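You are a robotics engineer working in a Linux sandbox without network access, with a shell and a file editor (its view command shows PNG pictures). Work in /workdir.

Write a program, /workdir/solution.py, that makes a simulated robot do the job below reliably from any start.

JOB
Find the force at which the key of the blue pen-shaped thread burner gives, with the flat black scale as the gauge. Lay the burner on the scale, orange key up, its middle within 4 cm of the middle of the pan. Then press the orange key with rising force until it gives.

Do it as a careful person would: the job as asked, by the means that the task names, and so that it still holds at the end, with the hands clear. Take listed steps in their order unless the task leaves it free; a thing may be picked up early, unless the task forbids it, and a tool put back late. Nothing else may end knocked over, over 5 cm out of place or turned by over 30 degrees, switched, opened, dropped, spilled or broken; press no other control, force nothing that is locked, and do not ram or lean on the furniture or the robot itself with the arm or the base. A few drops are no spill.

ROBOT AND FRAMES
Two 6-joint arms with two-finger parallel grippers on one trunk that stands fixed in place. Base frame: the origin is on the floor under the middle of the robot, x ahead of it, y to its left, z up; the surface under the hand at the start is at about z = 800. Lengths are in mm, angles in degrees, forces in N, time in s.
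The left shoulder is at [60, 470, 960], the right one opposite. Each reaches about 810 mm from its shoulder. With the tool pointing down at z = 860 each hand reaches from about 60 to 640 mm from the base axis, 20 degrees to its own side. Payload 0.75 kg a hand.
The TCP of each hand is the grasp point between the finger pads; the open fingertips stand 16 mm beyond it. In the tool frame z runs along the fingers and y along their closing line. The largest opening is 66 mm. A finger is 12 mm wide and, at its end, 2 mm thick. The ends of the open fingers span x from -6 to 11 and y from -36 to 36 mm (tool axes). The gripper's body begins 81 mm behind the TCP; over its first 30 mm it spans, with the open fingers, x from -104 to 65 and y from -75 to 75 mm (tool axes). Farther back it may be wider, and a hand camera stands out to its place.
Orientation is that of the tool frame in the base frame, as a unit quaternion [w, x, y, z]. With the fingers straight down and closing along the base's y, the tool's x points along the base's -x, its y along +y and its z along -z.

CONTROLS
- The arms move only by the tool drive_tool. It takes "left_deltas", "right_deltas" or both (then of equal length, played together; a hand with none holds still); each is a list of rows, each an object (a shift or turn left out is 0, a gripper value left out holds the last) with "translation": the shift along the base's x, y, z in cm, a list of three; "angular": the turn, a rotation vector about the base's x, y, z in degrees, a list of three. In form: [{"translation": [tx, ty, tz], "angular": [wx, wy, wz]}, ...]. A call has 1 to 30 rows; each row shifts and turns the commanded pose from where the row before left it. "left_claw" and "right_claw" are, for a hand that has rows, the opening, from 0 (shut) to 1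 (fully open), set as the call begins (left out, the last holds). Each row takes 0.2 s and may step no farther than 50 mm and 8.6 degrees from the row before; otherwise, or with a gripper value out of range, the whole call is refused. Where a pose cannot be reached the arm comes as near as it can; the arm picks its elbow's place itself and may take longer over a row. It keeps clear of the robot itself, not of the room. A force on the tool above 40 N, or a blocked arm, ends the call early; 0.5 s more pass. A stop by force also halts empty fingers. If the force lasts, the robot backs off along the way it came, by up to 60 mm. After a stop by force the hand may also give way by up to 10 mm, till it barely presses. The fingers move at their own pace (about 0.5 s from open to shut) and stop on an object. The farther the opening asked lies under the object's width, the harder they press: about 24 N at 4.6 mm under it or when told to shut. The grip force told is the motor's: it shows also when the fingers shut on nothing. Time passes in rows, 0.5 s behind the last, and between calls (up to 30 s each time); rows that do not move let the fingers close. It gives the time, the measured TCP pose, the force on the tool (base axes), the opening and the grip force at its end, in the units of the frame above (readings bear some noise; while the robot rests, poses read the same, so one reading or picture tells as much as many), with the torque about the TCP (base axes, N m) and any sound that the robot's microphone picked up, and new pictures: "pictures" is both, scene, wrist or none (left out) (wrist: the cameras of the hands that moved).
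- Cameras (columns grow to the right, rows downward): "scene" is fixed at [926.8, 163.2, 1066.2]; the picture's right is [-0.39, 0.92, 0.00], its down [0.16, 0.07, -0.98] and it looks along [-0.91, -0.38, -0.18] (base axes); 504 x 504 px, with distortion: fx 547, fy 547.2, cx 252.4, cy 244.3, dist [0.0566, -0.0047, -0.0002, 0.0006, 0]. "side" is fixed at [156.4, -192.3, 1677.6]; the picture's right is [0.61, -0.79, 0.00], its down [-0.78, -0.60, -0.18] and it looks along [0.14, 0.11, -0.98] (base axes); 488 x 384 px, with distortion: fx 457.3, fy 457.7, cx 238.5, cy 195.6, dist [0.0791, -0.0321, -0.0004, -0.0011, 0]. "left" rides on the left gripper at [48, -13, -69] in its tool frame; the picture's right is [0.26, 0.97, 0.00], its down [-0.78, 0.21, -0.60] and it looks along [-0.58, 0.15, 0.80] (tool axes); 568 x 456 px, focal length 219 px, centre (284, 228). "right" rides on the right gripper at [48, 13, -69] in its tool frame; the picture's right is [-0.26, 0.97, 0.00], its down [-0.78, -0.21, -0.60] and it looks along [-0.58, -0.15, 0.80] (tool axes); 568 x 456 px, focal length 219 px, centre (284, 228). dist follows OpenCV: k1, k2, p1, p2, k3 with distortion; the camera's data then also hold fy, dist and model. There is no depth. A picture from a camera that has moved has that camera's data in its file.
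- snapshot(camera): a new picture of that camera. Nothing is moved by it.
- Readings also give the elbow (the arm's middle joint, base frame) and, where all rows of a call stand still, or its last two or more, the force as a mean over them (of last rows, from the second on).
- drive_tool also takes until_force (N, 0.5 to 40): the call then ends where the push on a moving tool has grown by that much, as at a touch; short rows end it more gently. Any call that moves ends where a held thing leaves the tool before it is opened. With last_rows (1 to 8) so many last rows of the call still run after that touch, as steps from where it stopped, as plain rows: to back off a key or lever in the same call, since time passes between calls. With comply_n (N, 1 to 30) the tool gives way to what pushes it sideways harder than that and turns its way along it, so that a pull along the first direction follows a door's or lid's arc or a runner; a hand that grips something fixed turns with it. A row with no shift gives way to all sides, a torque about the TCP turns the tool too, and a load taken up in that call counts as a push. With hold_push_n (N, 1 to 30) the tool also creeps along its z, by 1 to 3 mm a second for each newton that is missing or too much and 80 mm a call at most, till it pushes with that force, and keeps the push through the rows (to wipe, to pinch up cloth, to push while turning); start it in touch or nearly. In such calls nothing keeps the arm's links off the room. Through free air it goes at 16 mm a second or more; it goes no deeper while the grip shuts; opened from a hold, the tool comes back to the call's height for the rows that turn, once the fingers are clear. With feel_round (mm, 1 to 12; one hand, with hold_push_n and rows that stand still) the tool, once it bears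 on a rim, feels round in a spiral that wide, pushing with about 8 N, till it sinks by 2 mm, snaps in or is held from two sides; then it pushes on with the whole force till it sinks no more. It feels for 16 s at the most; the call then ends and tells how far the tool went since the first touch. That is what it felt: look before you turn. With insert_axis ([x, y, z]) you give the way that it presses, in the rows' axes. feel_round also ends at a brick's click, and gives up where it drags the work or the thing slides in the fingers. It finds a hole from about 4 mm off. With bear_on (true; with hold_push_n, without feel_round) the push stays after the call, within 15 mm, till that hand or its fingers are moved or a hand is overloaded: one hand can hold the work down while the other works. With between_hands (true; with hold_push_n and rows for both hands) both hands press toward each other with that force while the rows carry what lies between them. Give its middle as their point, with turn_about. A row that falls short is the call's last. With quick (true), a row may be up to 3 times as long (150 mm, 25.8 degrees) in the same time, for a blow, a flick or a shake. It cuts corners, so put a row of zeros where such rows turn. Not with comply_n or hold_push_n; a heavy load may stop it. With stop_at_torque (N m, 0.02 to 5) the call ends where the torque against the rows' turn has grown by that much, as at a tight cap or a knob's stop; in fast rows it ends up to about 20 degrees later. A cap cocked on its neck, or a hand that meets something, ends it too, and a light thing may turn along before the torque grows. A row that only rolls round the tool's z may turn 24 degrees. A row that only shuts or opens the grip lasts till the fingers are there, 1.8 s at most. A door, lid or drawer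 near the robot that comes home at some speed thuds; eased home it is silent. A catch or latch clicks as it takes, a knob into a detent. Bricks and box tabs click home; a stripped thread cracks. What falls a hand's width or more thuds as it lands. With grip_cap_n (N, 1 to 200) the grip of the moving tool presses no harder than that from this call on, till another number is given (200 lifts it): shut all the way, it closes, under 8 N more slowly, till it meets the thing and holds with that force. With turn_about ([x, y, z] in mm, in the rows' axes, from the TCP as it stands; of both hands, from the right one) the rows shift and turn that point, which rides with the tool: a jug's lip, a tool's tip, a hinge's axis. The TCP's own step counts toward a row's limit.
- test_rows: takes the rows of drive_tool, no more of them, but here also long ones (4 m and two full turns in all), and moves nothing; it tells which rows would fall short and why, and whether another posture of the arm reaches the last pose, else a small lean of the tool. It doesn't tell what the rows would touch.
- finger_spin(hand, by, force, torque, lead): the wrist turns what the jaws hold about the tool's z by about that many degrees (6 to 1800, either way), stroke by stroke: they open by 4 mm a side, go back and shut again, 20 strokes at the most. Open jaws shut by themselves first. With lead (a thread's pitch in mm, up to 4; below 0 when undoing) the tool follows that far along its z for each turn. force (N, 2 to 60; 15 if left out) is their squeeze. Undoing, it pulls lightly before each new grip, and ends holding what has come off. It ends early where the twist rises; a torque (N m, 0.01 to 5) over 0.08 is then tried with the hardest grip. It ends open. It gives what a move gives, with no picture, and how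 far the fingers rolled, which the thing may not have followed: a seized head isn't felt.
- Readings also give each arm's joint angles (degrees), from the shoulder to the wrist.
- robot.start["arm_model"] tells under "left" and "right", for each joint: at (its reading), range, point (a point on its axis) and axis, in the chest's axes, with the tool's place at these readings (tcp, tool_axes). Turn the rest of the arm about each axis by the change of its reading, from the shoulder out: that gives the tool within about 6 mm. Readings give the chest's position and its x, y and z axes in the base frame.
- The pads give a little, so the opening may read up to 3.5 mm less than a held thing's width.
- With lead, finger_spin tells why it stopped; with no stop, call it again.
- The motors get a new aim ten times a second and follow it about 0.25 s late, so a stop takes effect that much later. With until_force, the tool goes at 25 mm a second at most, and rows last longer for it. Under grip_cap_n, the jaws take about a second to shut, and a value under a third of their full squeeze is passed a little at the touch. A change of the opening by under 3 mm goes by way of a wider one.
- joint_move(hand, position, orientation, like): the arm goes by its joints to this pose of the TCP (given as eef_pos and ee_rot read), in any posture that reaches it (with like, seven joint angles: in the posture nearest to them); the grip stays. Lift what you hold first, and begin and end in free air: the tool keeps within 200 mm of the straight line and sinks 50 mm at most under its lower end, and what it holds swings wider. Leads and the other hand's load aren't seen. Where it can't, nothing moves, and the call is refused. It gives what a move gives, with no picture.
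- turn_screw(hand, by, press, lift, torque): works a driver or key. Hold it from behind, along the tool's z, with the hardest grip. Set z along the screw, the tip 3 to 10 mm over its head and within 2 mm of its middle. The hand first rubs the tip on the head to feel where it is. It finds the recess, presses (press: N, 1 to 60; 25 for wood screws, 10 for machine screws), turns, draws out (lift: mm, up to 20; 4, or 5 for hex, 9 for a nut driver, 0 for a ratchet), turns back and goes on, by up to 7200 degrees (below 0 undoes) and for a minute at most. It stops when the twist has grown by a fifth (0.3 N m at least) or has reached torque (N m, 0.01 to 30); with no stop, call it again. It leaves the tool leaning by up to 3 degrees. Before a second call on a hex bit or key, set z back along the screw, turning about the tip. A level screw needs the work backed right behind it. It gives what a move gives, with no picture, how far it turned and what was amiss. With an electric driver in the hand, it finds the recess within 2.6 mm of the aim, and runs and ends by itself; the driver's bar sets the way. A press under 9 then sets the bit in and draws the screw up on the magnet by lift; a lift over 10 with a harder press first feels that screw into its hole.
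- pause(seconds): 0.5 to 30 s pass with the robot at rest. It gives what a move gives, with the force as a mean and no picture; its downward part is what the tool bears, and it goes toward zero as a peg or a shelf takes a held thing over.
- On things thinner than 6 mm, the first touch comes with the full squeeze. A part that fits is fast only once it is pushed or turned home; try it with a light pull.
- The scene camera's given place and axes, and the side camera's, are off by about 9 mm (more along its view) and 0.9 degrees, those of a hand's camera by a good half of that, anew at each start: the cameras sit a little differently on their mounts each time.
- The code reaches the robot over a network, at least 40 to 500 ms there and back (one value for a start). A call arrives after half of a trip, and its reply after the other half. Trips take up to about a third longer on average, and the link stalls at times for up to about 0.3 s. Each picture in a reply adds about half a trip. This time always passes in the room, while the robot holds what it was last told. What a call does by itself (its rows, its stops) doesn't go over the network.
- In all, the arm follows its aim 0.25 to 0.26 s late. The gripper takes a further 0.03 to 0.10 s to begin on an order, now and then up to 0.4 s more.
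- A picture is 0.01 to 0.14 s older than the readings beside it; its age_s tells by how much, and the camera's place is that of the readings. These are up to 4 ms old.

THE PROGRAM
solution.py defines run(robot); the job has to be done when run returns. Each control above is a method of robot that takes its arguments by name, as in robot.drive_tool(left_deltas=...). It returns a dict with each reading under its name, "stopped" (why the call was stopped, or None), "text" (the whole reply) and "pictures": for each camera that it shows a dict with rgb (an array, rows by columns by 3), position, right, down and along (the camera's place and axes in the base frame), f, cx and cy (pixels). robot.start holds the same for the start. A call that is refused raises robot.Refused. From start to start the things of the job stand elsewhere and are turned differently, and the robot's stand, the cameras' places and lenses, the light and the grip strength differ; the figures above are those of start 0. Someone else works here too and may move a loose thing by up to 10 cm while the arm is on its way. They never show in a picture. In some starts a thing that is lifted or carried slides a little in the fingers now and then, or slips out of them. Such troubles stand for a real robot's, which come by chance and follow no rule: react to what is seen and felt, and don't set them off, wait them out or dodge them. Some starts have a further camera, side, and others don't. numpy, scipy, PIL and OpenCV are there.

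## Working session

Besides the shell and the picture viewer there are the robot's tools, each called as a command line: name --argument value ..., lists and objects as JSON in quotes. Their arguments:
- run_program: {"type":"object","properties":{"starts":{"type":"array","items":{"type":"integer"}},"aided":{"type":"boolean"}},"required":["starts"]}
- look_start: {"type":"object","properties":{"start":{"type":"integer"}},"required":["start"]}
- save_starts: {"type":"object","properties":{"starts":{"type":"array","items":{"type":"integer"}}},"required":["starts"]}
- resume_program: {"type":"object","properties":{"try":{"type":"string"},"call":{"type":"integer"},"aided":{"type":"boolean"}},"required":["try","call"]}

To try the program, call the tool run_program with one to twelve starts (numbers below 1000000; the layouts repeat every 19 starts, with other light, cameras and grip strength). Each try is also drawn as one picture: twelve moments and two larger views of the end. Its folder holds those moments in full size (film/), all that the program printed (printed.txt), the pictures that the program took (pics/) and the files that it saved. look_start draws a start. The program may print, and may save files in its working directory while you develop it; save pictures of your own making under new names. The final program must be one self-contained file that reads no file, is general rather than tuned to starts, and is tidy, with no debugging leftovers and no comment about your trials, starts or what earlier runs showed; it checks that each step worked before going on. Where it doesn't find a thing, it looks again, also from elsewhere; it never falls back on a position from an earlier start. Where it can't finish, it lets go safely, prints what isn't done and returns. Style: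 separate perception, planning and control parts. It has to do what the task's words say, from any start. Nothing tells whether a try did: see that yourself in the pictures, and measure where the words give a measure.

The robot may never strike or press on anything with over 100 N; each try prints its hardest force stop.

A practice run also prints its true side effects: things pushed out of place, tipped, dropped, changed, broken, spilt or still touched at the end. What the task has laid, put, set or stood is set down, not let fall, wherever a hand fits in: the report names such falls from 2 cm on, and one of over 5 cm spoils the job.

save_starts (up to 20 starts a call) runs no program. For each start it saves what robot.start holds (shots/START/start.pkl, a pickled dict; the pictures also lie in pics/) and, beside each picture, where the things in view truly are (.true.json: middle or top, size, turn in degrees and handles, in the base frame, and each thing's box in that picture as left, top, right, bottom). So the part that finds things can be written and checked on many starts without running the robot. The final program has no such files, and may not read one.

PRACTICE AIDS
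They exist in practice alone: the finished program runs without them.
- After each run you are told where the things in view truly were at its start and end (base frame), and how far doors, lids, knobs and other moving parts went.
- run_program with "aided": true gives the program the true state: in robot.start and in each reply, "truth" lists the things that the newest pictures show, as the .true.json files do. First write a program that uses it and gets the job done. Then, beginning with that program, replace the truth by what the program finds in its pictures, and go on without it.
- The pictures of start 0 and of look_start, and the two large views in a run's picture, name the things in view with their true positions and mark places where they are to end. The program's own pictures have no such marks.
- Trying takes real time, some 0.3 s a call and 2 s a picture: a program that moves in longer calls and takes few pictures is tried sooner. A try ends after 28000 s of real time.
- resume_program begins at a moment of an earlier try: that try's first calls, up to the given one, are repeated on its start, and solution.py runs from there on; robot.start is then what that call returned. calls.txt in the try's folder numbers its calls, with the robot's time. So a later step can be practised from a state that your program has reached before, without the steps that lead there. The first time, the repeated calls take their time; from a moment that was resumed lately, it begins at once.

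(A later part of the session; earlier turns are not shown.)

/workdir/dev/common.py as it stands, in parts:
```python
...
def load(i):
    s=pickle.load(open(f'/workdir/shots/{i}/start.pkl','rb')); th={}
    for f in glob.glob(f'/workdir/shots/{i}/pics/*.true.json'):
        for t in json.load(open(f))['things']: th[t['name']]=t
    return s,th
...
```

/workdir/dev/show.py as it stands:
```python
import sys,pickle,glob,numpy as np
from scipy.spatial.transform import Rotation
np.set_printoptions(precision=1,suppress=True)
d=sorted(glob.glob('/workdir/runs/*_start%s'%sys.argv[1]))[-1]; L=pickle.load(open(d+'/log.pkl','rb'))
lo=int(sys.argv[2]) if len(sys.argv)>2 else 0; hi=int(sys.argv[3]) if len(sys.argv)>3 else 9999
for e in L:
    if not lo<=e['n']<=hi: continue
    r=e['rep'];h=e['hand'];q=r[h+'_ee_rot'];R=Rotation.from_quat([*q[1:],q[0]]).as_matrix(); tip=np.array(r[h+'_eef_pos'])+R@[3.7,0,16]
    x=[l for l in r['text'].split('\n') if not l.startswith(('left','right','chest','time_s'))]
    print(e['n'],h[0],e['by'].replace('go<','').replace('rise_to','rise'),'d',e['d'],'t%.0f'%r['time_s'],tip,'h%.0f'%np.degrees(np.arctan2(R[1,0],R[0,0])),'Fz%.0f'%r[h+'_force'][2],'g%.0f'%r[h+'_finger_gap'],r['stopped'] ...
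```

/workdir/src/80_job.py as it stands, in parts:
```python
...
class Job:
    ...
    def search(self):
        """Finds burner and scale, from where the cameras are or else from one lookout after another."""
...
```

View /workdir/start0/pics/000_side.png

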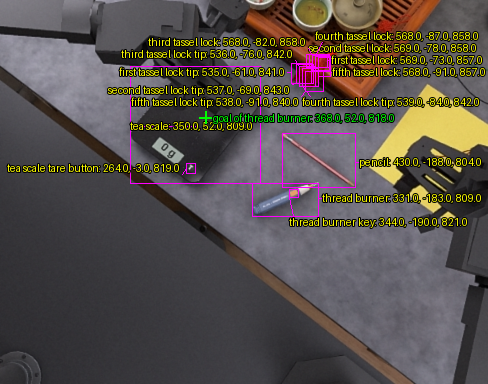

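```bash
cd /workdir && cat shots/11/pics/000_side.true.json 2>/dev/null | python -c "
import json,sys
d=json.load(sys.stdin)
for t in (d if isinstance(d,list) else d.get('things',d)): print(t)
" | cut -c1-400 | grep -i -E "scale|burner|pencil"; ls shots/11/pics; cat dev/common.py; ls runs/008_start39/pics | head -20; python dev/grid.py /tmp/g.png 2 0.9 runs/008_start39/pics/006_right.png runs/008_start39/pics/007_right.png runs/008_start39/pics/009_right.png runs/008_start39/pics/019_right.png; cat dev/grid.py
```

```text
{'name': 'thread burner', 'centre': [326.0, -191.0, 809.0], 'size': [139.0, 19.0, 19.0], 'yaw': 155.0, 'tilt': 0, 'foot_top_z': [800.0, 819.0], 'box': [264, 196, 313, 257]}
{'name': 'tea scale pan', 'top': [418.0, 23.0, 818.0], 'size': [146.0, 140.0], 'yaw': -90.0}
{'name': 'thread burner key', 'centre': [312.0, -185.0, 821.0], 'moves': 'slides', 'axis': [0.0, 0.0, -1.0], 'now': -0.0, 'shut_open': [0.0, 2.0], 'box': [278, 226, 287, 236]}
{'name': 'tea scale', 'centre': [400.0, 23.0, 809.0], 'size': [170.0, 220.0, 18.0], 'yaw': -90.0, 'tilt': 0, 'foot_top_z': [800.0, 818.0], 'box': [121, 106, 238, 227]}
{'name': 'tea scale tare button', 'centre': [314.0, -32.0, 819.0], 'handles': [[314.0, -32.0, 821.0]], 'moves': 'slides', 'axis': [0.0, 0.0, -1.0], 'now': -0.0, 'shut_open': [0.0, 2.0], 'box': [193, 207, 203, 217]}
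{'name': 'pencil', 'centre': [480.0, -217.0, 804.0], 'size': [172.0, 8.0, 8.0], 'yaw': -90.0, 'tilt': 0, 'foot_top_z': [800.0, 808.0], 'box': [271, 144, 363, 166]}
000_left.json
000_left.png
000_left.true.json
000_right.json
000_right.png
000_right.true.json
000_scene.json
000_scene.png
000_scene.true.json
000_side.json
000_side.png
000_side.true.json
import pickle,json,glob,numpy as np,cv2
def load(i):
    s=pickle.load(open(f'/workdir/shots/{i}/start.pkl','rb')); th={}
    for f in glob.glob(f'/workdir/shots/{i}/pics/*.true.json'):
        for t in json.load(open(f))['things']: th[t['name']]=t
    return s,th
def project(p,P):
    v=(np.asarray(P,float)-p['position'])@np.array([p['right'],p['down'],p['along']]).T
    xy=v[...,:2]/v[...,2:]
    if 'dist' in p:
        r2=(xy**2).sum(-1,keepdims=True); xy=xy*(1+p['dist'][0]*r2+p['dist'][1]*r2**2)
    return xy*[p['f'],p.get('fy',p['f'])]+[p['cx']-.5,p['cy']-.5]
000_left.json
000_left.png
000_right.json
000_right.png
000_scene.json
000_scene.png
000_side.json
000_side.png
002_right.json
002_right.png
003_right.json
003_right.png
005_right.json
005_right.png
006_right.json
006_right.png
007_right.json
007_right.png
009_right.json
009_right.png
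import sys,cv2,numpy as np,os
def grid(files,out,cols=3,scale=1.0,w=568,h=456):
    T=[]
    for f in files:
        im=cv2.imread(f) if isinstance(f,str) else f
        s=min(w/im.shape[1],h/im.shape[0])*scale
        r=cv2.resize(im,None,fx=s,fy=s,interpolation=cv2.INTER_CUBIC if s>1 else cv2.INTER_AREA)
        o=np.zeros((int(h*scale)+1,int(w*scale)+1,3),np.uint8); o[:r.shape[0],:r.shape[1]]=r
        if isinstance(f,str): cv2.putText(o,'/'.join(f.split('/')[-3::2])[:-4],(5,15),0,0.5,(0,255,0),1)
        T.append(o)
    while len(T)%cols: T.append(np.zeros_like(T[0]))
    cv2.imwrite(out,np.vstack([np.hstack(T[i:i+cols]) for i in range(0,len(T),cols)]))
if __name__=='__main__':
    grid(sys.argv[4:],sys.argv[1],int(sys.argv[2]),float(sys.argv[3]))
```

View /tmp/g.png

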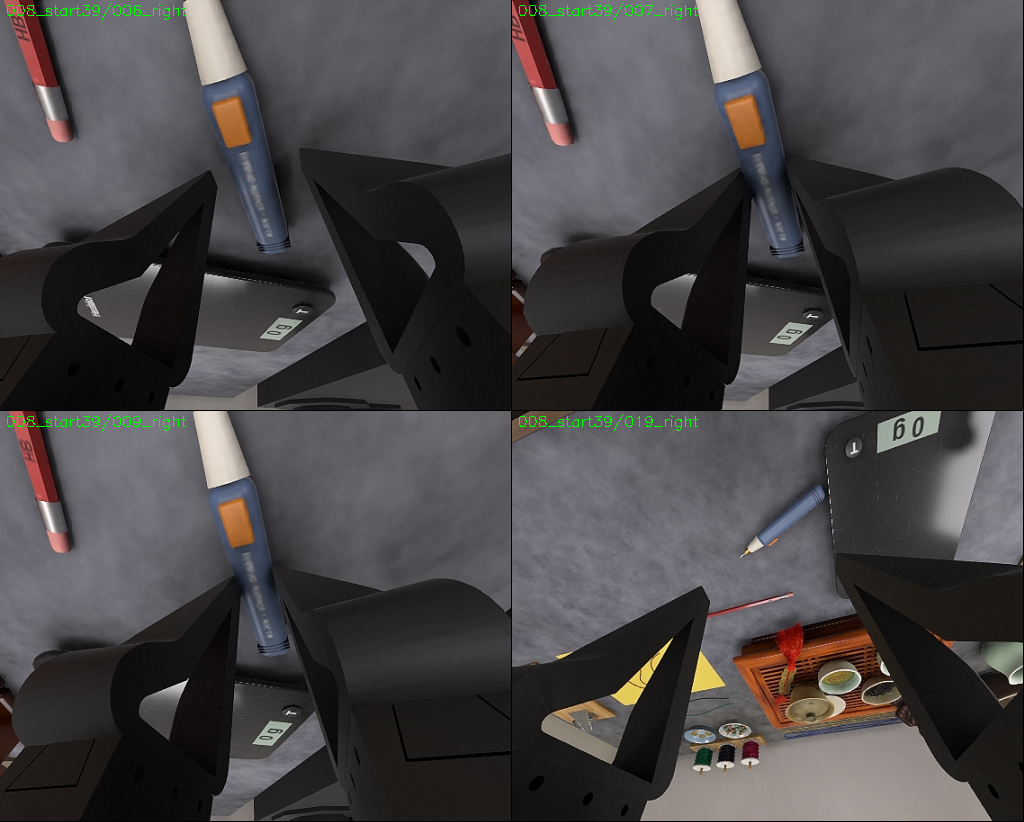

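```bash
cd /workdir && python - <<'E'
import pickle,glob,re,collections
c=collections.Counter()
for d in sorted(glob.glob('runs/00[78]*')):
    L=pickle.load(open(d+'/log.pkl','rb'))
    for e in L:
        for l in e['rep']['text'].split('\n'):
            if not l.startswith(('left_','right_','chest','time_s')): c[re.sub(r'-?\d+\.?\d*','N',l)[:330]]+=1
for k,v in c.most_common(): print(v,k)
s=pickle.load(open('shots/0/start.pkl','rb'))
for j in s['arm_model']['right']['joints'] if 'joints' in s['arm_model']['right'] else [s['arm_model']['right']]: print(j)
print({k:v for k,v in s['arm_model']['right'].items() if k!='joints'})
E
python dev/show.py 42 30 62| cut -c1-200 | grep -v "^$" | awk 'NR%2==1'
```

```text
1061 left joints allow a turn about the tool's z of: [N, N]
508 right joints allow a turn about the tool's z of: [N, N]
465 stops so far: N, the hardest at N N
278 left hand out of reach, approached as far as the arm can: row N (row N: joint N at its end (N is at the shoulder); short by N mm and N degrees)
43 left hand out of reach, approached as far as the arm can: row N (row N: joint N, N at its end (N is at the shoulder); short by N mm and N degrees)
11 heard: click
6 stopped in row N (left hand): the force on the tool passed its limit at N N (the readings are from after the stop); the commanded pose is now the measured one
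3 stopped in row N (left hand): the held thing left the tool; the commanded pose is now the measured one
2 stopped in row N (right hand): the held thing left the tool; the commanded pose is now the measured one
2 left hand out of reach, approached as far as the arm can: row N (row N: the arm is stretched; short by N mm and N degrees)
2 right hand out of reach, approached as far as the arm can: row N (row N: joint N at its end (N is at the shoulder); short by N mm and N degrees)
{'at': [22.17, -2.29, 0.0, 87.09, -0.04, 95.8, 22.06], 'range': [[-175.0, 175.0], [-104.0, 70.0], [0.0, 0.0], [2.0, 178.0], [-175.0, 175.0], [-105.0, 126.0], [-175.0, 175.0]], 'point': [[60.0, -470.0, -48.0], [60.0, -470.0, 0.0], [60.0, -470.0, 0.0], [104.0, -452.1, 302.1], [288.5, -376.9, 320.3], [380.7, -339.3, 329.3], [379.7, -339.8, 224.6]], 'axis': [[0.0, 0.0, 1.0], [-0.3774, 0.926, 0.0], [0.0, 0.0, 0.0], [-0.3774, 0.926, 0.0], [0.9222, 0.3759, 0.0906], [-0.3774, 0.9261, -0.0006], [-0.0095, -0.0046, -0.9999]], 'slides': [False, False, False, False, False, False, False], 'tcp': [378.9, -340.2, 129.6], 'tool_axes': [[-1.0, -0.0012, 0.0087], [-0.0012, 1.0, -0.0046], [-0.0087, -0.0046, -1.0]]}
{'at': [22.17, -2.29, 0.0, 87.09, -0.04, 95.8, 22.06], 'range': [[-175.0, 175.0], [-104.0, 70.0], [0.0, 0.0], [2.0, 178.0], [-175.0, 175.0], [-105.0, 126.0], [-175.0, 175.0]], 'point': [[60.0, -470.0, -48.0], [60.0, -470.0, 0.0], [60.0, -470.0, 0.0], [104.0, -452.1, 302.1], [288.5, -376.9, 320.3], [380.7, -339.3, 329.3], [379.7, -339.8, 224.6]], 'axis': [[0.0, 0.0, 1.0], [-0.3774, 0.926, 0.0], [0.0, 0.0, 0.0], [-0.3774, 0.926, 0.0], [0.9222, 0.3759, 0.0906], [-0.3774, 0.9261, -0.0006], [-0.0095, -0.0046, -0.9999]], 'slides': [False, False, False, False, False, False, False], 'tcp': [378.9, -340.2, 129.6], 'tool_axes':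 [[-1.0, -0.0012, 0.0087], [-0.0012, 1.0, -0.0046], [-0.0087, -0.0046, -1.0]]}
30 l carry<lay_on_pan d [ 0.6 62.9 -5.2] t62 [354.   48.8 840.7] h-151 Fz-2 g18  H [15.5 -0.3 -5.7] h1 p1 r87 u39.7
32 l carry<lay_on_pan d [ 2.2 40.4 -6.3] t66 [359.  148.3 839.9] h-88 Fz-3 g18  H [15.7  0.2 -5.2] h0 p2 r89 u39.7 S [263.3 137.3 823. ] h1 p-2 r-2 0.93=0 S [263.3 137.3 823. ] h1 p-2 r-2 0.93=0
34 l lay_on_pan<move_burner d [ 0.  0. -8.] t71 [347.2 147.2 851.1] h-90 Fz8 g18  H [15.8 -0.4 -5.5] h1 p1 r90 u36.8 S [263.3 137.3 823. ] h1 p-2 r-2 0.40=444
36 l lay_on_pan<move_burner d [ 0.  0. -8.] t73 [347.6 147.1 852.6] h-90 Fz8 g18  H [15.8 -0.2 -5.3] h1 p1 r90 u37.5 S [263.3 137.3 823. ] h1 p-2 r-2 0.37=7
38 l lay_on_pan<move_burner d [ 0.  0. -8.] t76 [346.9 146.8 854.1] h-89 Fz10 g18  H [15.8 -0.3 -5.7] h1 p1 r91 u38.4 S [263.3 137.3 823. ] h1 p-2 r-2 0.35=4
40 l lay_on_pan<move_burner d [ 0.  0. -8.] t78 [345.5 147.2 855.8] h-89 Fz12 g18  H [15.8 -0.5 -6.2] h1 p0 r90 u39.7 S [303.3 133.7 833.4] h2 p6 r-4 0.16=9
42 l lay_on_pan<move_burner d [ 0.  0. -8.] t80 [344.6 147.7 857.6] h-89 Fz15 g18  H [15.9 -0.5 -6.2] h1 p0 r90 u40.9 S [306.4 133.6 835.9] h1 p2 r-3 0.43=14
44 l lay_on_pan<move_burner d [ 0.  0. -8.] t82 [342.8 148.2 859.4] h-88 Fz17 g18  H [15.7 -0.3 -5.8] h1 p1 r93 u42.0 S [308.6 133.7 836.9] h1 p2 r-2 0.43=14
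46 l lay_on_pan<move_burner d [ 0.  0. -8.] t85 [342.1 148.7 860.2] h-88 Fz17 g18  H [15.7 -0.1 -5.5] h1 p1 r95 u42.5 S [308.8 133.9 837.3] h0 p2 r-2 0.43=14
48 l lay_on_pan<move_burner d [ 0.  0. -8.] t87 [341.6 148.8 860.9] h-88 Fz19 g18  H [15.6 -0.2 -5.8] h1 p1 r94 u42.9 S [308.5 133.8 837.3] h-0 p2 r-2 0.44=14
50 l lay_on_pan<move_burner d [ 0.  0. -8.] t90 [341.2 148.8 862.7] h-87 Fz1 g18 stopped in row 2 (left hand): the force on the tool passed its limit at 40 N (the readings are from after the stop); th
52 l set_down<free_hand d [  0.   0. -12.] t93 [342.6 147.9 858.4] h-87 Fz20 g18  stops so far: 1, the hardest at 40 N H [15.7 -0.2 -5.6] h1 p1 r94 u40.7
54 l set_down<free_hand d [  0.   0. -12.] t95 [345.2 145.8 858. ] h-87 Fz3 g18 stopped in row 3 (left hand): the force on the tool passed its limit at 40 N (the readings are from after the stop); the
56 l rise<let_go d [ 0.   0.  20.7] t98 [343.9 146.9 861.7] h-87 Fz-10 g44  stops so far: 2, the hardest at 40 N
58 l look<let_free_hand d [0. 0. 0.] t100 [343.2 147.5 871. ] h-87 Fz-9 g44  stops so far: 2, the hardest at 40 N
60 l travel<search d [ 11.2 -16.9  92.6] t102 [342.1 149.  880.4] h-88 Fz-7 g66  stops so far: 2, the hardest at 40 N
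62 r travel<search d [  4.9 171.9   0.3] t107 [ 297.1 -211.9 1009.4] h-180 Fz-6 g66  stops so far: 2, the hardest at 40 N
```

```bash
cd /workdir && python - <<'E'
import pickle,glob,re,numpy as np
from scipy.spatial.transform import Rotation
np.set_printoptions(precision=1,suppress=True,linewidth=200)
L=pickle.load(open('runs/008_start42/log.pkl','rb'))
for e in L[31:38]+L[47:64]:
    h=e['hand'];r=e['rep'];q=r[h+'_ee_rot'];R=Rotation.from_quat([*q[1:],q[0]]).as_matrix()
    print(e['n'],h[0],np.array(r[h+'_eef_pos']),np.round(R[:,2],2)*100,np.array(r[h+'_joint angles']),[l[50:150] for l in r['text'].split('\n') if 'out of reach' in l])
for d in sorted(glob.glob('runs/00[78]*')):
    L=pickle.load(open(d+'/log.pkl','rb'))
    x=[(e['n'],e['by'],l[-70:]) for e in L for l in e['rep']['text'].split('\n') if 'out of reach' in l]
    print(d,len(x),x[:2])
print(L[3]['rep']['text']); print(L[3]['rep'].keys())
E
sed -n 1,12p runs/008_start42/calls.txt | cut -c1-300
```

```text
32 l [359.3 151.3 856. ] [  -3.    4. -100.] [ 47.1  26.1   0.   93.4  -0.6  63.3 138.8] []
33 l [360.6 151.4 860.5] [-64.   0. -77.] [ 36.6  45.7   0.   66.4  22.9 100.8 124.8] []
34 l [361.8 151.  857.5] [-91.  -1. -41.] [ 33.2  63.8   0.   45.5  38.6 125.4 128.4] ['rm can: row 5 (row 5: joint 5 at its end (1 is at the shoulder); short by 2.0 mm and 7.0 degrees)']
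35 l [362.1 151.  858.5] [-92.  -1. -40.] [ 33.1  64.    0.   45.2  39.1 125.7 128.5] ['rm can: row 1 (row 1: joint 5 at its end (1 is at the shoulder); short by 2.0 mm and 5.0 degrees)']
36 l [362.3 151.1 858.8] [-92.  -2. -40.] [ 33.   64.1   0.   45.3  39.4 125.8 128.4] ['rm can: row 1 (row 1: joint 5 at its end (1 is at the shoulder); short by 2.0 mm and 5.0 degrees)']
37 l [362.4 150.9 859.3] [-92.  -2. -39.] [ 33.   64.    0.   45.3  39.6 125.8 128.4] ['rm can: row 1 (row 1: joint 5 at its end (1 is at the shoulder); short by 3.0 mm and 5.0 degrees)']
38 l [361.6 151.  860.1] [-92.  -3. -39.] [ 32.8  63.8   0.   46.   40.1 125.6 128.1] ['rm can: row 1 (row 1: joint 5 at its end (1 is at the shoulder); short by 3.0 mm and 5.0 degrees)']
48 l [356.5 153.5 866. ] [-94.  -6. -34.] [ 32.2  62.6   0.   49.3  42.8 125.6 127.1] ['rm can: row 1 (row 1: joint 5 at its end (1 is at the shoulder); short by 3.0 mm and 7.0 degrees)']
49 l [356.2 153.5 866.4] [-94.  -6. -33.] [ 32.1  62.5   0.   49.6  43.1 125.7 127. ] ['rm can: row 1 (row 1: joint 5 at its end (1 is at the shoulder); short by 4.0 mm and 7.0 degrees)']
50 l [356.1 153.6 867.5] [-94.  -7. -32.] [ 31.9  62.4   0.   49.9  43.6 125.7 126.9] ['rm can: row 1 (row 1: joint 5 at its end (1 is at the shoulder); short by 3.0 mm and 6.0 degrees)']
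51 l [356.  153.3 866.7] [-94.  -7. -33.] [ 32.   62.4   0.   49.8  43.3 125.5 127. ] []
52 l [357.4 152.7 863.6] [-94.  -7. -34.] [ 32.   62.5   0.   49.7  42.7 124.7 127. ] []
53 l [360.  152.1 859.9] [-93.  -8. -35.] [ 31.9  63.1   0.   48.9  42.5 124.3 126.8] []
54 l [359.9 150.7 863.5] [-93.  -7. -36.] [ 32.1  62.8   0.   48.6  42.6 124.5 127.8] []
55 l [359.8 150.7 863.7] [-93.  -7. -36.] [ 32.1  62.7   0.   48.6  42.6 124.5 127.6] []
56 l [358.7 151.7 867. ] [-94.  -7. -35.] [ 32.1  62.5   0.   48.9  43.  125.2 128.1] []
57 l [358.2 152.2 876.2] [-94.  -7. -35.] [ 32.   61.3   0.   49.4  43.3 125.7 128.7] ['rm can: row 1 (row 1: joint 5 at its end (1 is at the shoulder); short by 9.0 mm and 0.0 degrees)']
58 l [358.  152.3 876.2] [-94.  -7. -34.] [ 32.   61.3   0.   49.5  43.3 125.7 128.7] []
59 l [357.  152.4 883.4] [-94.  -8. -34.] [ 32.   60.2   0.   50.4  43.8 125.7 129. ] ['rm can: row 1 (row 1: joint 5 at its end (1 is at the shoulder); short by 7.0 mm and 0.0 degrees)']
60 l [356.8 153.7 886. ] [-93.  -6. -36.] [ 32.2  59.3   0.   50.8  42.3 125.5 128.2] ['rm can: row 1 (row 1: joint 5 at its end (1 is at the shoulder); short by 5.0 mm and 6.0 degrees)']
61 l [320.  329.2 971.7] [-92.  -7. -38.] [ 16.   29.5   0.   89.4  23.1 125.4 106. ] ['rm can: row 7 (row 7: joint 5 at its end (1 is at the shoulder); short by 10.0 mm and 0.0 degrees)']
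62 r [ 300.8 -212.  1025.4] [  -0.    1. -100.] [46.8 -1.1  0.  98.   0.4 82.8 46.6] []
63 r [ 295.1 -387.2 1003.5] [  -2.    0. -100.] [ 19.  -19.1   0.  120.6   0.5  79.3  18.7] []
64 l [313.5 286.7 984.3] [-92.  -7. -39.] [ 21.2  29.3   0.   86.5  29.1 125.5 112.6] ['rm can: row 2 (row 2: joint 5 at its end (1 is at the shoulder); short by 10.0 mm and 0.0 degrees)']
runs/007_start19 0 []
runs/007_start21 0 []
runs/007_start26 0 []
runs/008_start39 294 [(50, 'lay_on_pan<move_burner', ' 2 at its end (1 is at the shoulder); short by 1.0 mm and 3.0 degrees)'), (51, 'lay_on_pan<move_burner', ' 2 at its end (1 is at the shoulder); short by 1.0 mm and 7.0 degrees)')]
runs/008_start41 0 []
runs/008_start42 29 [(34, 'lay_on_pan<move_burner', ' 5 at its end (1 is at the shoulder); short by 2.0 mm and 7.0 degrees)'), (35, 'lay_on_pan<move_burner', ' 5 at its end (1 is at the shoulder); short by 2.0 mm and 5.0 degrees)')]
runs/008_start43 0 []
runs/008_start44 0 []
runs/008_start46 0 []
runs/008_start47 0 []
runs/008_start48 0 []
runs/008_start49 0 []
runs/008_start50 0 []
runs/008_start52 2 [(19, 'go<carry<lay_on_pan', '6 at its end (1 is at the shoulder); short by 11.0 mm and 3.0 degrees)'), (21, 'lay_on_pan<move_burner', ' 6 at its end (1 is at the shoulder); short by 7.0 mm and 2.0 degrees)')]
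runs/008_start54 0 []
time_s: 11.6
left_eef_pos: [303.1, 114.4, 1022.1]
left_ee_rot: [0.002, 0.001, 1.0, -0.007]
left_force: [-9.0, 13.9, -8.0]
left_mean force: [-9.16, 13.35, -7.02]
left_moment: [-0.4, -0.18, -0.04]
left_finger_gap: 66.0
left_grip_force: 0.0
left_joint angles: [55.5, 13.6, 0.0, 79.4, 0.4, 86.2, 55.3]
left_elbow: [133.0, 363.9, 1238.0]
right_eef_pos: [292.4, -391.5, 1012.3]
right_ee_rot: [-0.004, -0.001, 1.0, 0.001]
right_force: [10.5, 5.2, 3.3]
right_mean force: [10.55, 4.96, 3.62]
right_moment: [-0.22, 0.24, -0.03]
right_finger_gap: 66.0
right_grip_force: 0.0
right_joint angles: [18.5, -20.5, 0.0, 120.0, 0.3, 80.9, 18.3]
right_elbow: [13.0, -486.1, 1262.0]
left joints allow a turn about the tool's z of: [230.0, -120.0]
chest position: [-0.1, -0.2, 960.1]
chest axes: [[1.0, 0.0, 0.0], [0.0, 1.0, 0.0], [0.0, 0.0, 1.0]]
dict_keys(['stopped', 'text', 'time_s', 'left_eef_pos', 'left_ee_rot', 'left_force', 'left_mean force', 'left_moment', 'left_finger_gap', 'left_grip_force', 'left_joint angles', 'left_elbow', 'right_eef_pos', 'right_ee_rot', 'right_force', 'right_mean force', 'right_moment', 'right_finger_gap', 'right_grip_force', 'right_joint angles', 'right_elbow', "left joints allow a turn about the tool's z of", 'chest position', 'chest axes'])
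1 3.6 s drive_tool
2 6.5 s drive_tool
3 8.5 s drive_tool
4 10.3 s drive_tool
5 11.4 s drive_tool
6 12.3 s drive_tool
7 13.2 s drive_tool
8 17.2 s drive_tool
9 20.6 s drive_tool
10 23.5 s drive_tool
11 25.3 s drive_tool
12 26.5 s drive_tool
```

```bash
cd /workdir && python dev/show.py 52 0 50| cut -c1-220; python - <<'E'
import sys; sys.path.insert(0,'dev')
from common import *
for i in range(19):
    s,th=load(i)
    b=th['thread burner']; p=th['tea scale pan']; 
    print(i,b['centre'][:2],b['yaw'],'pan',p['top'][:2],p['yaw'],'pencil',th.get('pencil',{}).get('centre'), 'side' in s['pictures'])
E
```

```text
1 l travel<park d [-44.7 285.6 -15.9] t4 [290.9 388.3 994.8] h180 Fz4 g66 
2 r travel<search d [-65.9 -14.3  30.5] t5 [ 302.9 -206.8 1004.7] h180 Fz4 g66 
3 r travel<park d [ -12.9 -183.2  -14.7] t8 [ 288.7 -391.   996.9] h-180 Fz4 g66 
4 l travel<search d [   9.1 -278.3   15.2] t11 [ 297.8  115.5 1008. ] h-180 Fz-9 g66  found B [ 254.7 -117.7  814.3] h128 p-11 r-2 S [252.1  86.9 825.9] h2 p0 r0
5 l travel<park d [ -7.8 274.5 -18. ] t14 [291.3 383.9 990.3] h180 Fz5 g66 
6 r travel<pick_up d [ -27.2  259.5 -111.9] t17 [ 259.4 -134.9  886.5] h128 Fz1 g44  B [ 254.6 -115.5  817.7] h130 p-4 r-1
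7 r pick_up<move_burner d [  4.3   8.7 -40.4] t18 [ 266.4 -122.4  850.1] h129 Fz7 g44  B [ 254.  -115.8  811.5] h130 p1 r-2
8 r pick_up<move_burner d [ -3.5  -4.3 -11.4] t20 [ 263.3 -125.7  838.8] h130 Fz6 g44  B [ 254.  -115.5  811.5] h130 p1 r-2
9 r pick_up<move_burner d [ -0.4  -0.6 -32.1] t22 [ 262.9 -126.7  807.7] h130 Fz6 g44  B [ 253.8 -116.   811.2] h130 p1 r-2
10 r pick_up<move_burner d [0. 0. 0.] t25 [ 262.6 -127.2  806.6] h130 Fz6 g18  H [ 17.9  -0.  -11.5] h-0 p2 r-1 u-0.3
11 r carry<lay_on_pan<move_burner d [ 0.   0.  38.3] t26 [ 258.7 -133.9  826.1] h130 Fz-11 g18  H [ 17.9  -0.1 -11.6] h-0 p2 r-1 u19.7
12 r carry<lay_on_pan<move_burner d [ 0.   0.  18.3] t28 [ 258.9 -134.2  844.4] h130 Fz-12 g18  H [ 17.9  -0.  -11.8] h-0 p2 r-1 u37.8
13 r carry<lay_on_pan d [11.9 29.8 -9.8] t30 [ 272.2 -103.7  849.6] h177 Fz-1 g18  H [ 17.9  -0.1 -11.5] h-0 p2 r-1 u41.8
14 r carry<lay_on_pan d [ 9.8 29.4 -3.8] t32 [282.6 -76.1 845.1] h-135 Fz-0 g18  H [ 17.7  -0.  -11.9] h0 p1 r-1 u37.4
15 r carry<lay_on_pan d [ 8.1 27.7  0.6] t35 [293.5 -50.2 845.6] h-87 Fz-0 g18  H [ 17.8   0.1 -11.8] h-0 p2 r-1 u37.8
16 r carry<lay_on_pan d [ 8.  25.6  0.2] t37 [304.1 -23.8 844.3] h-39 Fz-1 g18  H [ 17.8   0.1 -11.5] h-1 p2 r-0 u37.2
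17 r carry<lay_on_pan d [ 9.8 24.1  0.8] t39 [314.8   2.7 844.1] h9 Fz-2 g18  H [ 17.9   0.1 -10.8] h-0 p2 r-0 u38.6
18 r carry<lay_on_pan d [12.1 24.4 -0.6] t42 [326.6  30.4 842.7] h57 Fz-2 g18  H [ 18.   -0.  -11.3] h-0 p2 r-1 u36.3
19 r carry<lay_on_pan d [11.2  2.7  1.7] t43 [327.3  31.4 843.5] h57 Fz-3 g18  H [ 18.   -0.1 -11.3] h-0 p2 r-1 u37.2
20 r carry<lay_on_pan d [9.8 1.5 0.8] t44 [333.3  35.  844.5] h57 Fz-3 g18  H [ 18.   -0.1 -11.2] h-0 p2 r-1 u38.1 S [262.7  88.5 820.9] h2 p-1 r0 0.94=0 S [262.7  88.5 820.9] h2 p-1 r0 0.94=0
21 r lay_on_pan<move_burner d [ 0.  0. -8.] t46 [333.6  35.3 843. ] h57 Fz-0 g18  H [ 18.   -0.  -11.2] h-0 p2 r-1 u37.0 S [262.5  88.4 820.7] h2 p-1 r0 0.94=0
22 r lay_on_pan<move_burner d [ 0.  0. -8.] t47 [332.5  36.7 839.3] h57 Fz5 g18  H [ 18.   -0.  -11.1] h-0 p2 r-0 u33.1 S [262.5  88.4 820.8] h2 p-1 r-0 0.93=0
23 r lay_on_pan<move_burner d [ 0.  0. -8.] t49 [331.7  35.6 828.8] h57 Fz2 g18  H [ 18.    0.  -11.1] h-0 p2 r-0 u22.5 S [262.8  88.2 821. ] h2 p-1 r0 0.94=0
24 r lay_on_pan<move_burner d [ 0.   0.  -2.5] t50 [332.1  36.3 827.1] h56 Fz5 g18  H [ 18.    0.1 -11.2] h-0 p2 r-0 u20.8 S [262.7  88.3 820.8] h2 p-1 r0 0.95=0
25 r lay_on_pan<move_burner d [ 0.   0.  -2.1] t51 [332.5  37.  826.3] h56 Fz7 g18  H [ 18.    0.  -11.1] h-0 p2 r-0 u20.2 S [262.5  88.5 820.5] h2 p-1 r0 0.95=487
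26 r let_move_burner d [0. 0. 0.] t53 [332.5  36.  825.1] h56 Fz4 g44 
27 r rise<let_go d [-1.6 -3.  53.9] t54 [329.7  31.  856.9] h57 Fz-6 g44 
28 r rise<let_go d [ 1.2  2.  22.1] t55 [332.3  36.8 897.4] h57 Fz-4 g44 
29 r look<let_move_burner d [0. 0. 0.] t56 [332.4  36.9 898. ] h57 Fz-5 g44  B [341.8  50.3 832.1] h56 p3 r-1 S [263.8  89.2 822.1] h2 p-2 r-0 0.95=48 found B [341.8  50.3 832.1] h56 p3 r-1 S [263.8  89.2 822.1] h2 p-2 r
30 r travel<park d [ -36.6 -411.6   88.9] t63 [ 296.6 -375.3  990.2] h-175 Fz2 g44 
31 r travel<park d [ -1.2 -13.7   3. ] t64 [ 296.3 -389.   993.5] h177 Fz2 g44 
32 l travel<pick_up d [  36.8 -348.5 -105.3] t68 [331.3  44.1 883. ] h56 Fz-4 g44  B [338.   50.2 829.9] h57 p-2 r4
33 l pick_up<move_burner d [ -0.8  -5.8 -25.1] t70 [331.8  37.2 862.8] h57 Fz6 g44  B [338.8  50.5 829.8] h57 p-2 r4
34 l pick_up<move_burner d [ -0.5   1.5 -37. ] t72 [331.7  36.6 826.7] h57 Fz6 g44  B [340.5  51.1 829.3] h58 p-2 r4
35 l pick_up<move_burner d [0. 0. 0.] t75 [331.   37.6 825. ] h57 Fz4 g18  H [ 20.2   0.1 -11.6] h0 p-2 r2 u17.8
36 l carry<lay_on_pan<move_burner d [ 0.   0.  20.2] t76 [326.8  43.2 827.9] h57 Fz-7 g18  H [ 20.3   0.2 -11.4] h0 p-2 r2 u21.5
37 l carry<lay_on_pan<move_burner d [ 0.   0.  16.5] t78 [326.1  44.7 836.9] h57 Fz-10 g18  H [ 20.3   0.2 -11.3] h0 p-2 r2 u30.9
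38 l carry<lay_on_pan d [ 9.8 14.  -2.9] t80 [333.3  54.6 839.5] h105 Fz-4 g18  H [ 20.5   0.  -10.9] h0 p-1 r0 u34.1
39 l carry<lay_on_pan d [ 9.4 16.9  3.9] t83 [341.2  67.9 844.2] h153 Fz-3 g18  H [ 20.6   0.1 -10.2] h0 p-2 r1 u40.0
40 l carry<lay_on_pan d [ 7.6 18.8 -2. ] t85 [349.1  84.2 844.1] h-159 Fz-3 g18  H [ 20.6   0.1 -10.2] h0 p-2 r1 u38.7
41 l carry<lay_on_pan d [ 5.3 18.6 -0.7] t87 [356.6 100.1 844.1] h-111 Fz-4 g18  H [ 20.6   0.2 -10.6] h0 p-1 r1 u37.0
42 l carry<lay_on_pan d [2.6 8.6 1. ] t89 [361.4 109.3 844.4] h-86 Fz-5 g18  H [ 20.5   0.2 -10.7] h0 p-1 r1 u36.7 S [262.8  85.7 826.1] h3 p-3 r-1 0.91=0 S [262.8  85.7 826.1] h3 p-3 r-1 0.91=0
43 l lay_on_pan<move_burner d [ 0.  0. -8.] t91 [360.5 108.7 837.8] h-85 Fz-3 g18  H [ 20.5   0.1 -10.7] h0 p-1 r1 u32.5 S [264.   85.2 826.8] h3 p-3 r-1 0.92=0
44 l lay_on_pan<move_burner d [ 0.  0. -8.] t92 [360.1 108.  831.2] h-85 Fz-2 g18  H [ 20.5   0.1 -10.7] h0 p-1 r1 u25.8 S [264.3  85.2 826.3] h3 p-3 r-1 0.91=0
45 l lay_on_pan<move_burner d [ 0.   0.  -2.5] t93 [360.  108.4 830.1] h-85 Fz-2 g18  H [ 20.5   0.1 -10.7] h0 p-1 r1 u24.7 S [264.5  85.2 826.6] h3 p-3 r-1 0.91=0
46 l lay_on_pan<move_burner d [ 0.   0.  -2.5] t94 [360.5 108.  830.1] h-85 Fz-1 g18  H [ 20.5   0.1 -10.7] h0 p-1 r1 u24.6 S [264.5  85.2 826.6] h3 p-3 r-1 0.90=0
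47 l lay_on_pan<move_burner d [ 0.   0.  -2.5] t96 [361.8 107.6 830.1] h-86 Fz0 g18  H [ 20.5   0.1 -10.8] h0 p-1 r1 u24.3 S [264.9  85.3 826.8] h3 p-3 r-1 0.92=0
48 l lay_on_pan<move_burner d [ 0.   0.  -2.5] t97 [362.4 106.9 830. ] h-86 Fz1 g18  H [ 20.6   0.1 -10.7] h0 p-1 r1 u24.1 S [264.8  85.4 826.9] h3 p-3 r-1 0.91=0
49 l lay_on_pan<move_burner d [ 0.   0.  -2.5] t98 [362.9 106.2 829.3] h-86 Fz3 g18  H [ 20.5   0.1 -10.8] h0 p-1 r1 u23.0 S [264.6  85.2 826.9] h3 p-3 r-1 0.91=0
50 l lay_on_pan<move_burner d [ 0.   0.  -2.5] t99 [363.1 106.2 828.5] h-86 Fz3 g18  H [ 20.5   0.1 -10.8] h0 p-1 r1 u22.1 S [264.8  85.3 826.6] h3 p-3 r-1 0.91=0
0 [331.0, -183.0] -29.0 pan [368.0, 52.0] -90.0 pencil [430.0, -188.0, 804.0] True
1 [396.0, -77.0] -58.0 pan [415.0, 100.0] -90.0 pencil [477.0, -140.0, 804.0] True
2 [259.0, -354.0] 177.0 pan [368.0, -37.0] -90.0 pencil [430.0, -277.0, 804.0] True
3 [259.0, -347.0] 130.0 pan [368.0, -40.0] -90.0 pencil [430.0, -280.0, 804.0] True
4 [265.0, -62.0] 175.0 pan [368.0, 141.0] -90.0 pencil [430.0, -99.0, 804.0] True
5 [310.0, -100.0] -142.0 pan [325.0, 50.0] -90.0 pencil [387.0, -190.0, 804.0] True
6 [279.0, -251.0] -49.0 pan [368.0, -11.0] -90.0 pencil None True
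7 [376.0, -50.0] 74.0 pan [418.0, 186.0] -90.0 pencil [480.0, -54.0, 804.0] True
8 [366.0, -125.0] -55.0 pan [368.0, 41.0] -90.0 pencil [430.0, -199.0, 804.0] True
9 [318.0, -291.0] 169.0 pan [418.0, -126.0] -90.0 pencil [480.0, -366.0, 804.0] True
10 [266.0, -263.0] -106.0 pan [368.0, -5.0] -90.0 pencil None True
11 [326.0, -191.0] 155.0 pan [418.0, 23.0] -90.0 pencil [480.0, -217.0, 804.0] True
12 [270.0, -187.0] -144.0 pan [408.0, 100.0] -90.0 pencil [470.0, -140.0, 804.0] True
13 [311.0, -127.0] 129.0 pan [368.0, 169.0] -90.0 pencil [430.0, -71.0, 804.0] True
14 [255.0, -118.0] 128.0 pan [368.0, 88.0] -90.0 pencil [430.0, -152.0, 804.0] True
15 [314.0, -88.0] 9.0 pan [368.0, 220.0] -90.0 pencil [430.0, -20.0, 804.0] True
16 [345.0, -133.0] 36.0 pan [366.0, 50.0] -90.0 pencil [428.0, -190.0, 804.0] True
17 [303.0, -91.0] -122.0 pan [368.0, 163.0] -90.0 pencil [430.0, -77.0, 804.0] True
18 [269.0, -214.0] -102.0 pan [368.0, -20.0] -90.0 pencil [430.0, -260.0, 804.0] True
```

```bash
cd /workdir && python - <<'E'
import sys,pickle,re; sys.path.insert(0,'dev')
from common import *
np.set_printoptions(precision=0,suppress=True)
for i in (0,1,2,7,9,11,15):
    s,th=load(i); p=th['tea scale pan']['top']
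    print(i,p,[(n[:14],t['centre'][:2],t['size'],t['foot_top_z'][1]) for n,t in th.items() if 'size' in t and 'centre' in t and not any(k in n for k in('lock','burner','scale','pencil'))][:9])
sc=[];zs=[]
for d in sorted(glob.glob('runs/00[78]*')):
    if d[-2:] in('39','42'): continue
    L=pickle.load(open(d+'/log.pkl','rb'))
    v=[float(re.search(r'(\d\.\d\d)=',n).group(1)) for e in L for n in e['notes'] if n.startswith('S') and ('press' in e['by'] or 'measure' in e['by'] or 'lay_on' in e['by'])]
    z=[re.search(r'(\d+\.\d*) *\]',L[k-1]['notes'][0]).group(1) for k,e in enumerate(L) if e['by'].startswith('pick_up') and e['notes'] and e['notes'][0][0]=='H']
    print(d,len(v),v and (min(v),np.median(v)),z)
E
python dev/grid.py /tmp/g.png 3 0.8 shots/{1,7,9,11,15,2}/pics/000_side.png
```

```text
0 [368.0, 52.0, 818.0] []
1 [415.0, 100.0, 818.0] [('tea cup', [610.0, 95.0], [76.0, 76.0, 33.0], 883.0)]
2 [368.0, -37.0, 818.0] []
7 [418.0, 186.0, 818.0] []
9 [418.0, -126.0, 818.0] []
11 [418.0, 23.0, 818.0] [('filigree penda', [592.0, -426.0], [17.0, 17.0, 1.0], 802.0)]
15 [368.0, 220.0, 818.0] []
runs/007_start19 51 (0.89, np.float64(0.9)) ['809.5']
runs/007_start21 55 (0.89, np.float64(0.9)) ['808.3']
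runs/007_start26 41 (0.89, np.float64(0.9)) ['810.6', '810.9']
runs/008_start41 36 (0.93, np.float64(0.94)) ['810.3']
runs/008_start43 57 (0.91, np.float64(0.91)) ['811.3']
runs/008_start44 52 (0.89, np.float64(0.9)) ['811.9']
runs/008_start46 67 (0.89, np.float64(0.89)) ['810.4']
runs/008_start47 63 (0.93, np.float64(0.95)) ['810.9']
runs/008_start48 65 (0.91, np.float64(0.92)) ['809.6']
runs/008_start49 0 [] []
runs/008_start50 46 (0.91, np.float64(0.93)) ['811.2', '812.3', '810.']
runs/008_start52 69 (0.89, np.float64(0.91)) ['811.2', '829.3']
runs/008_start54 0 [] []
```

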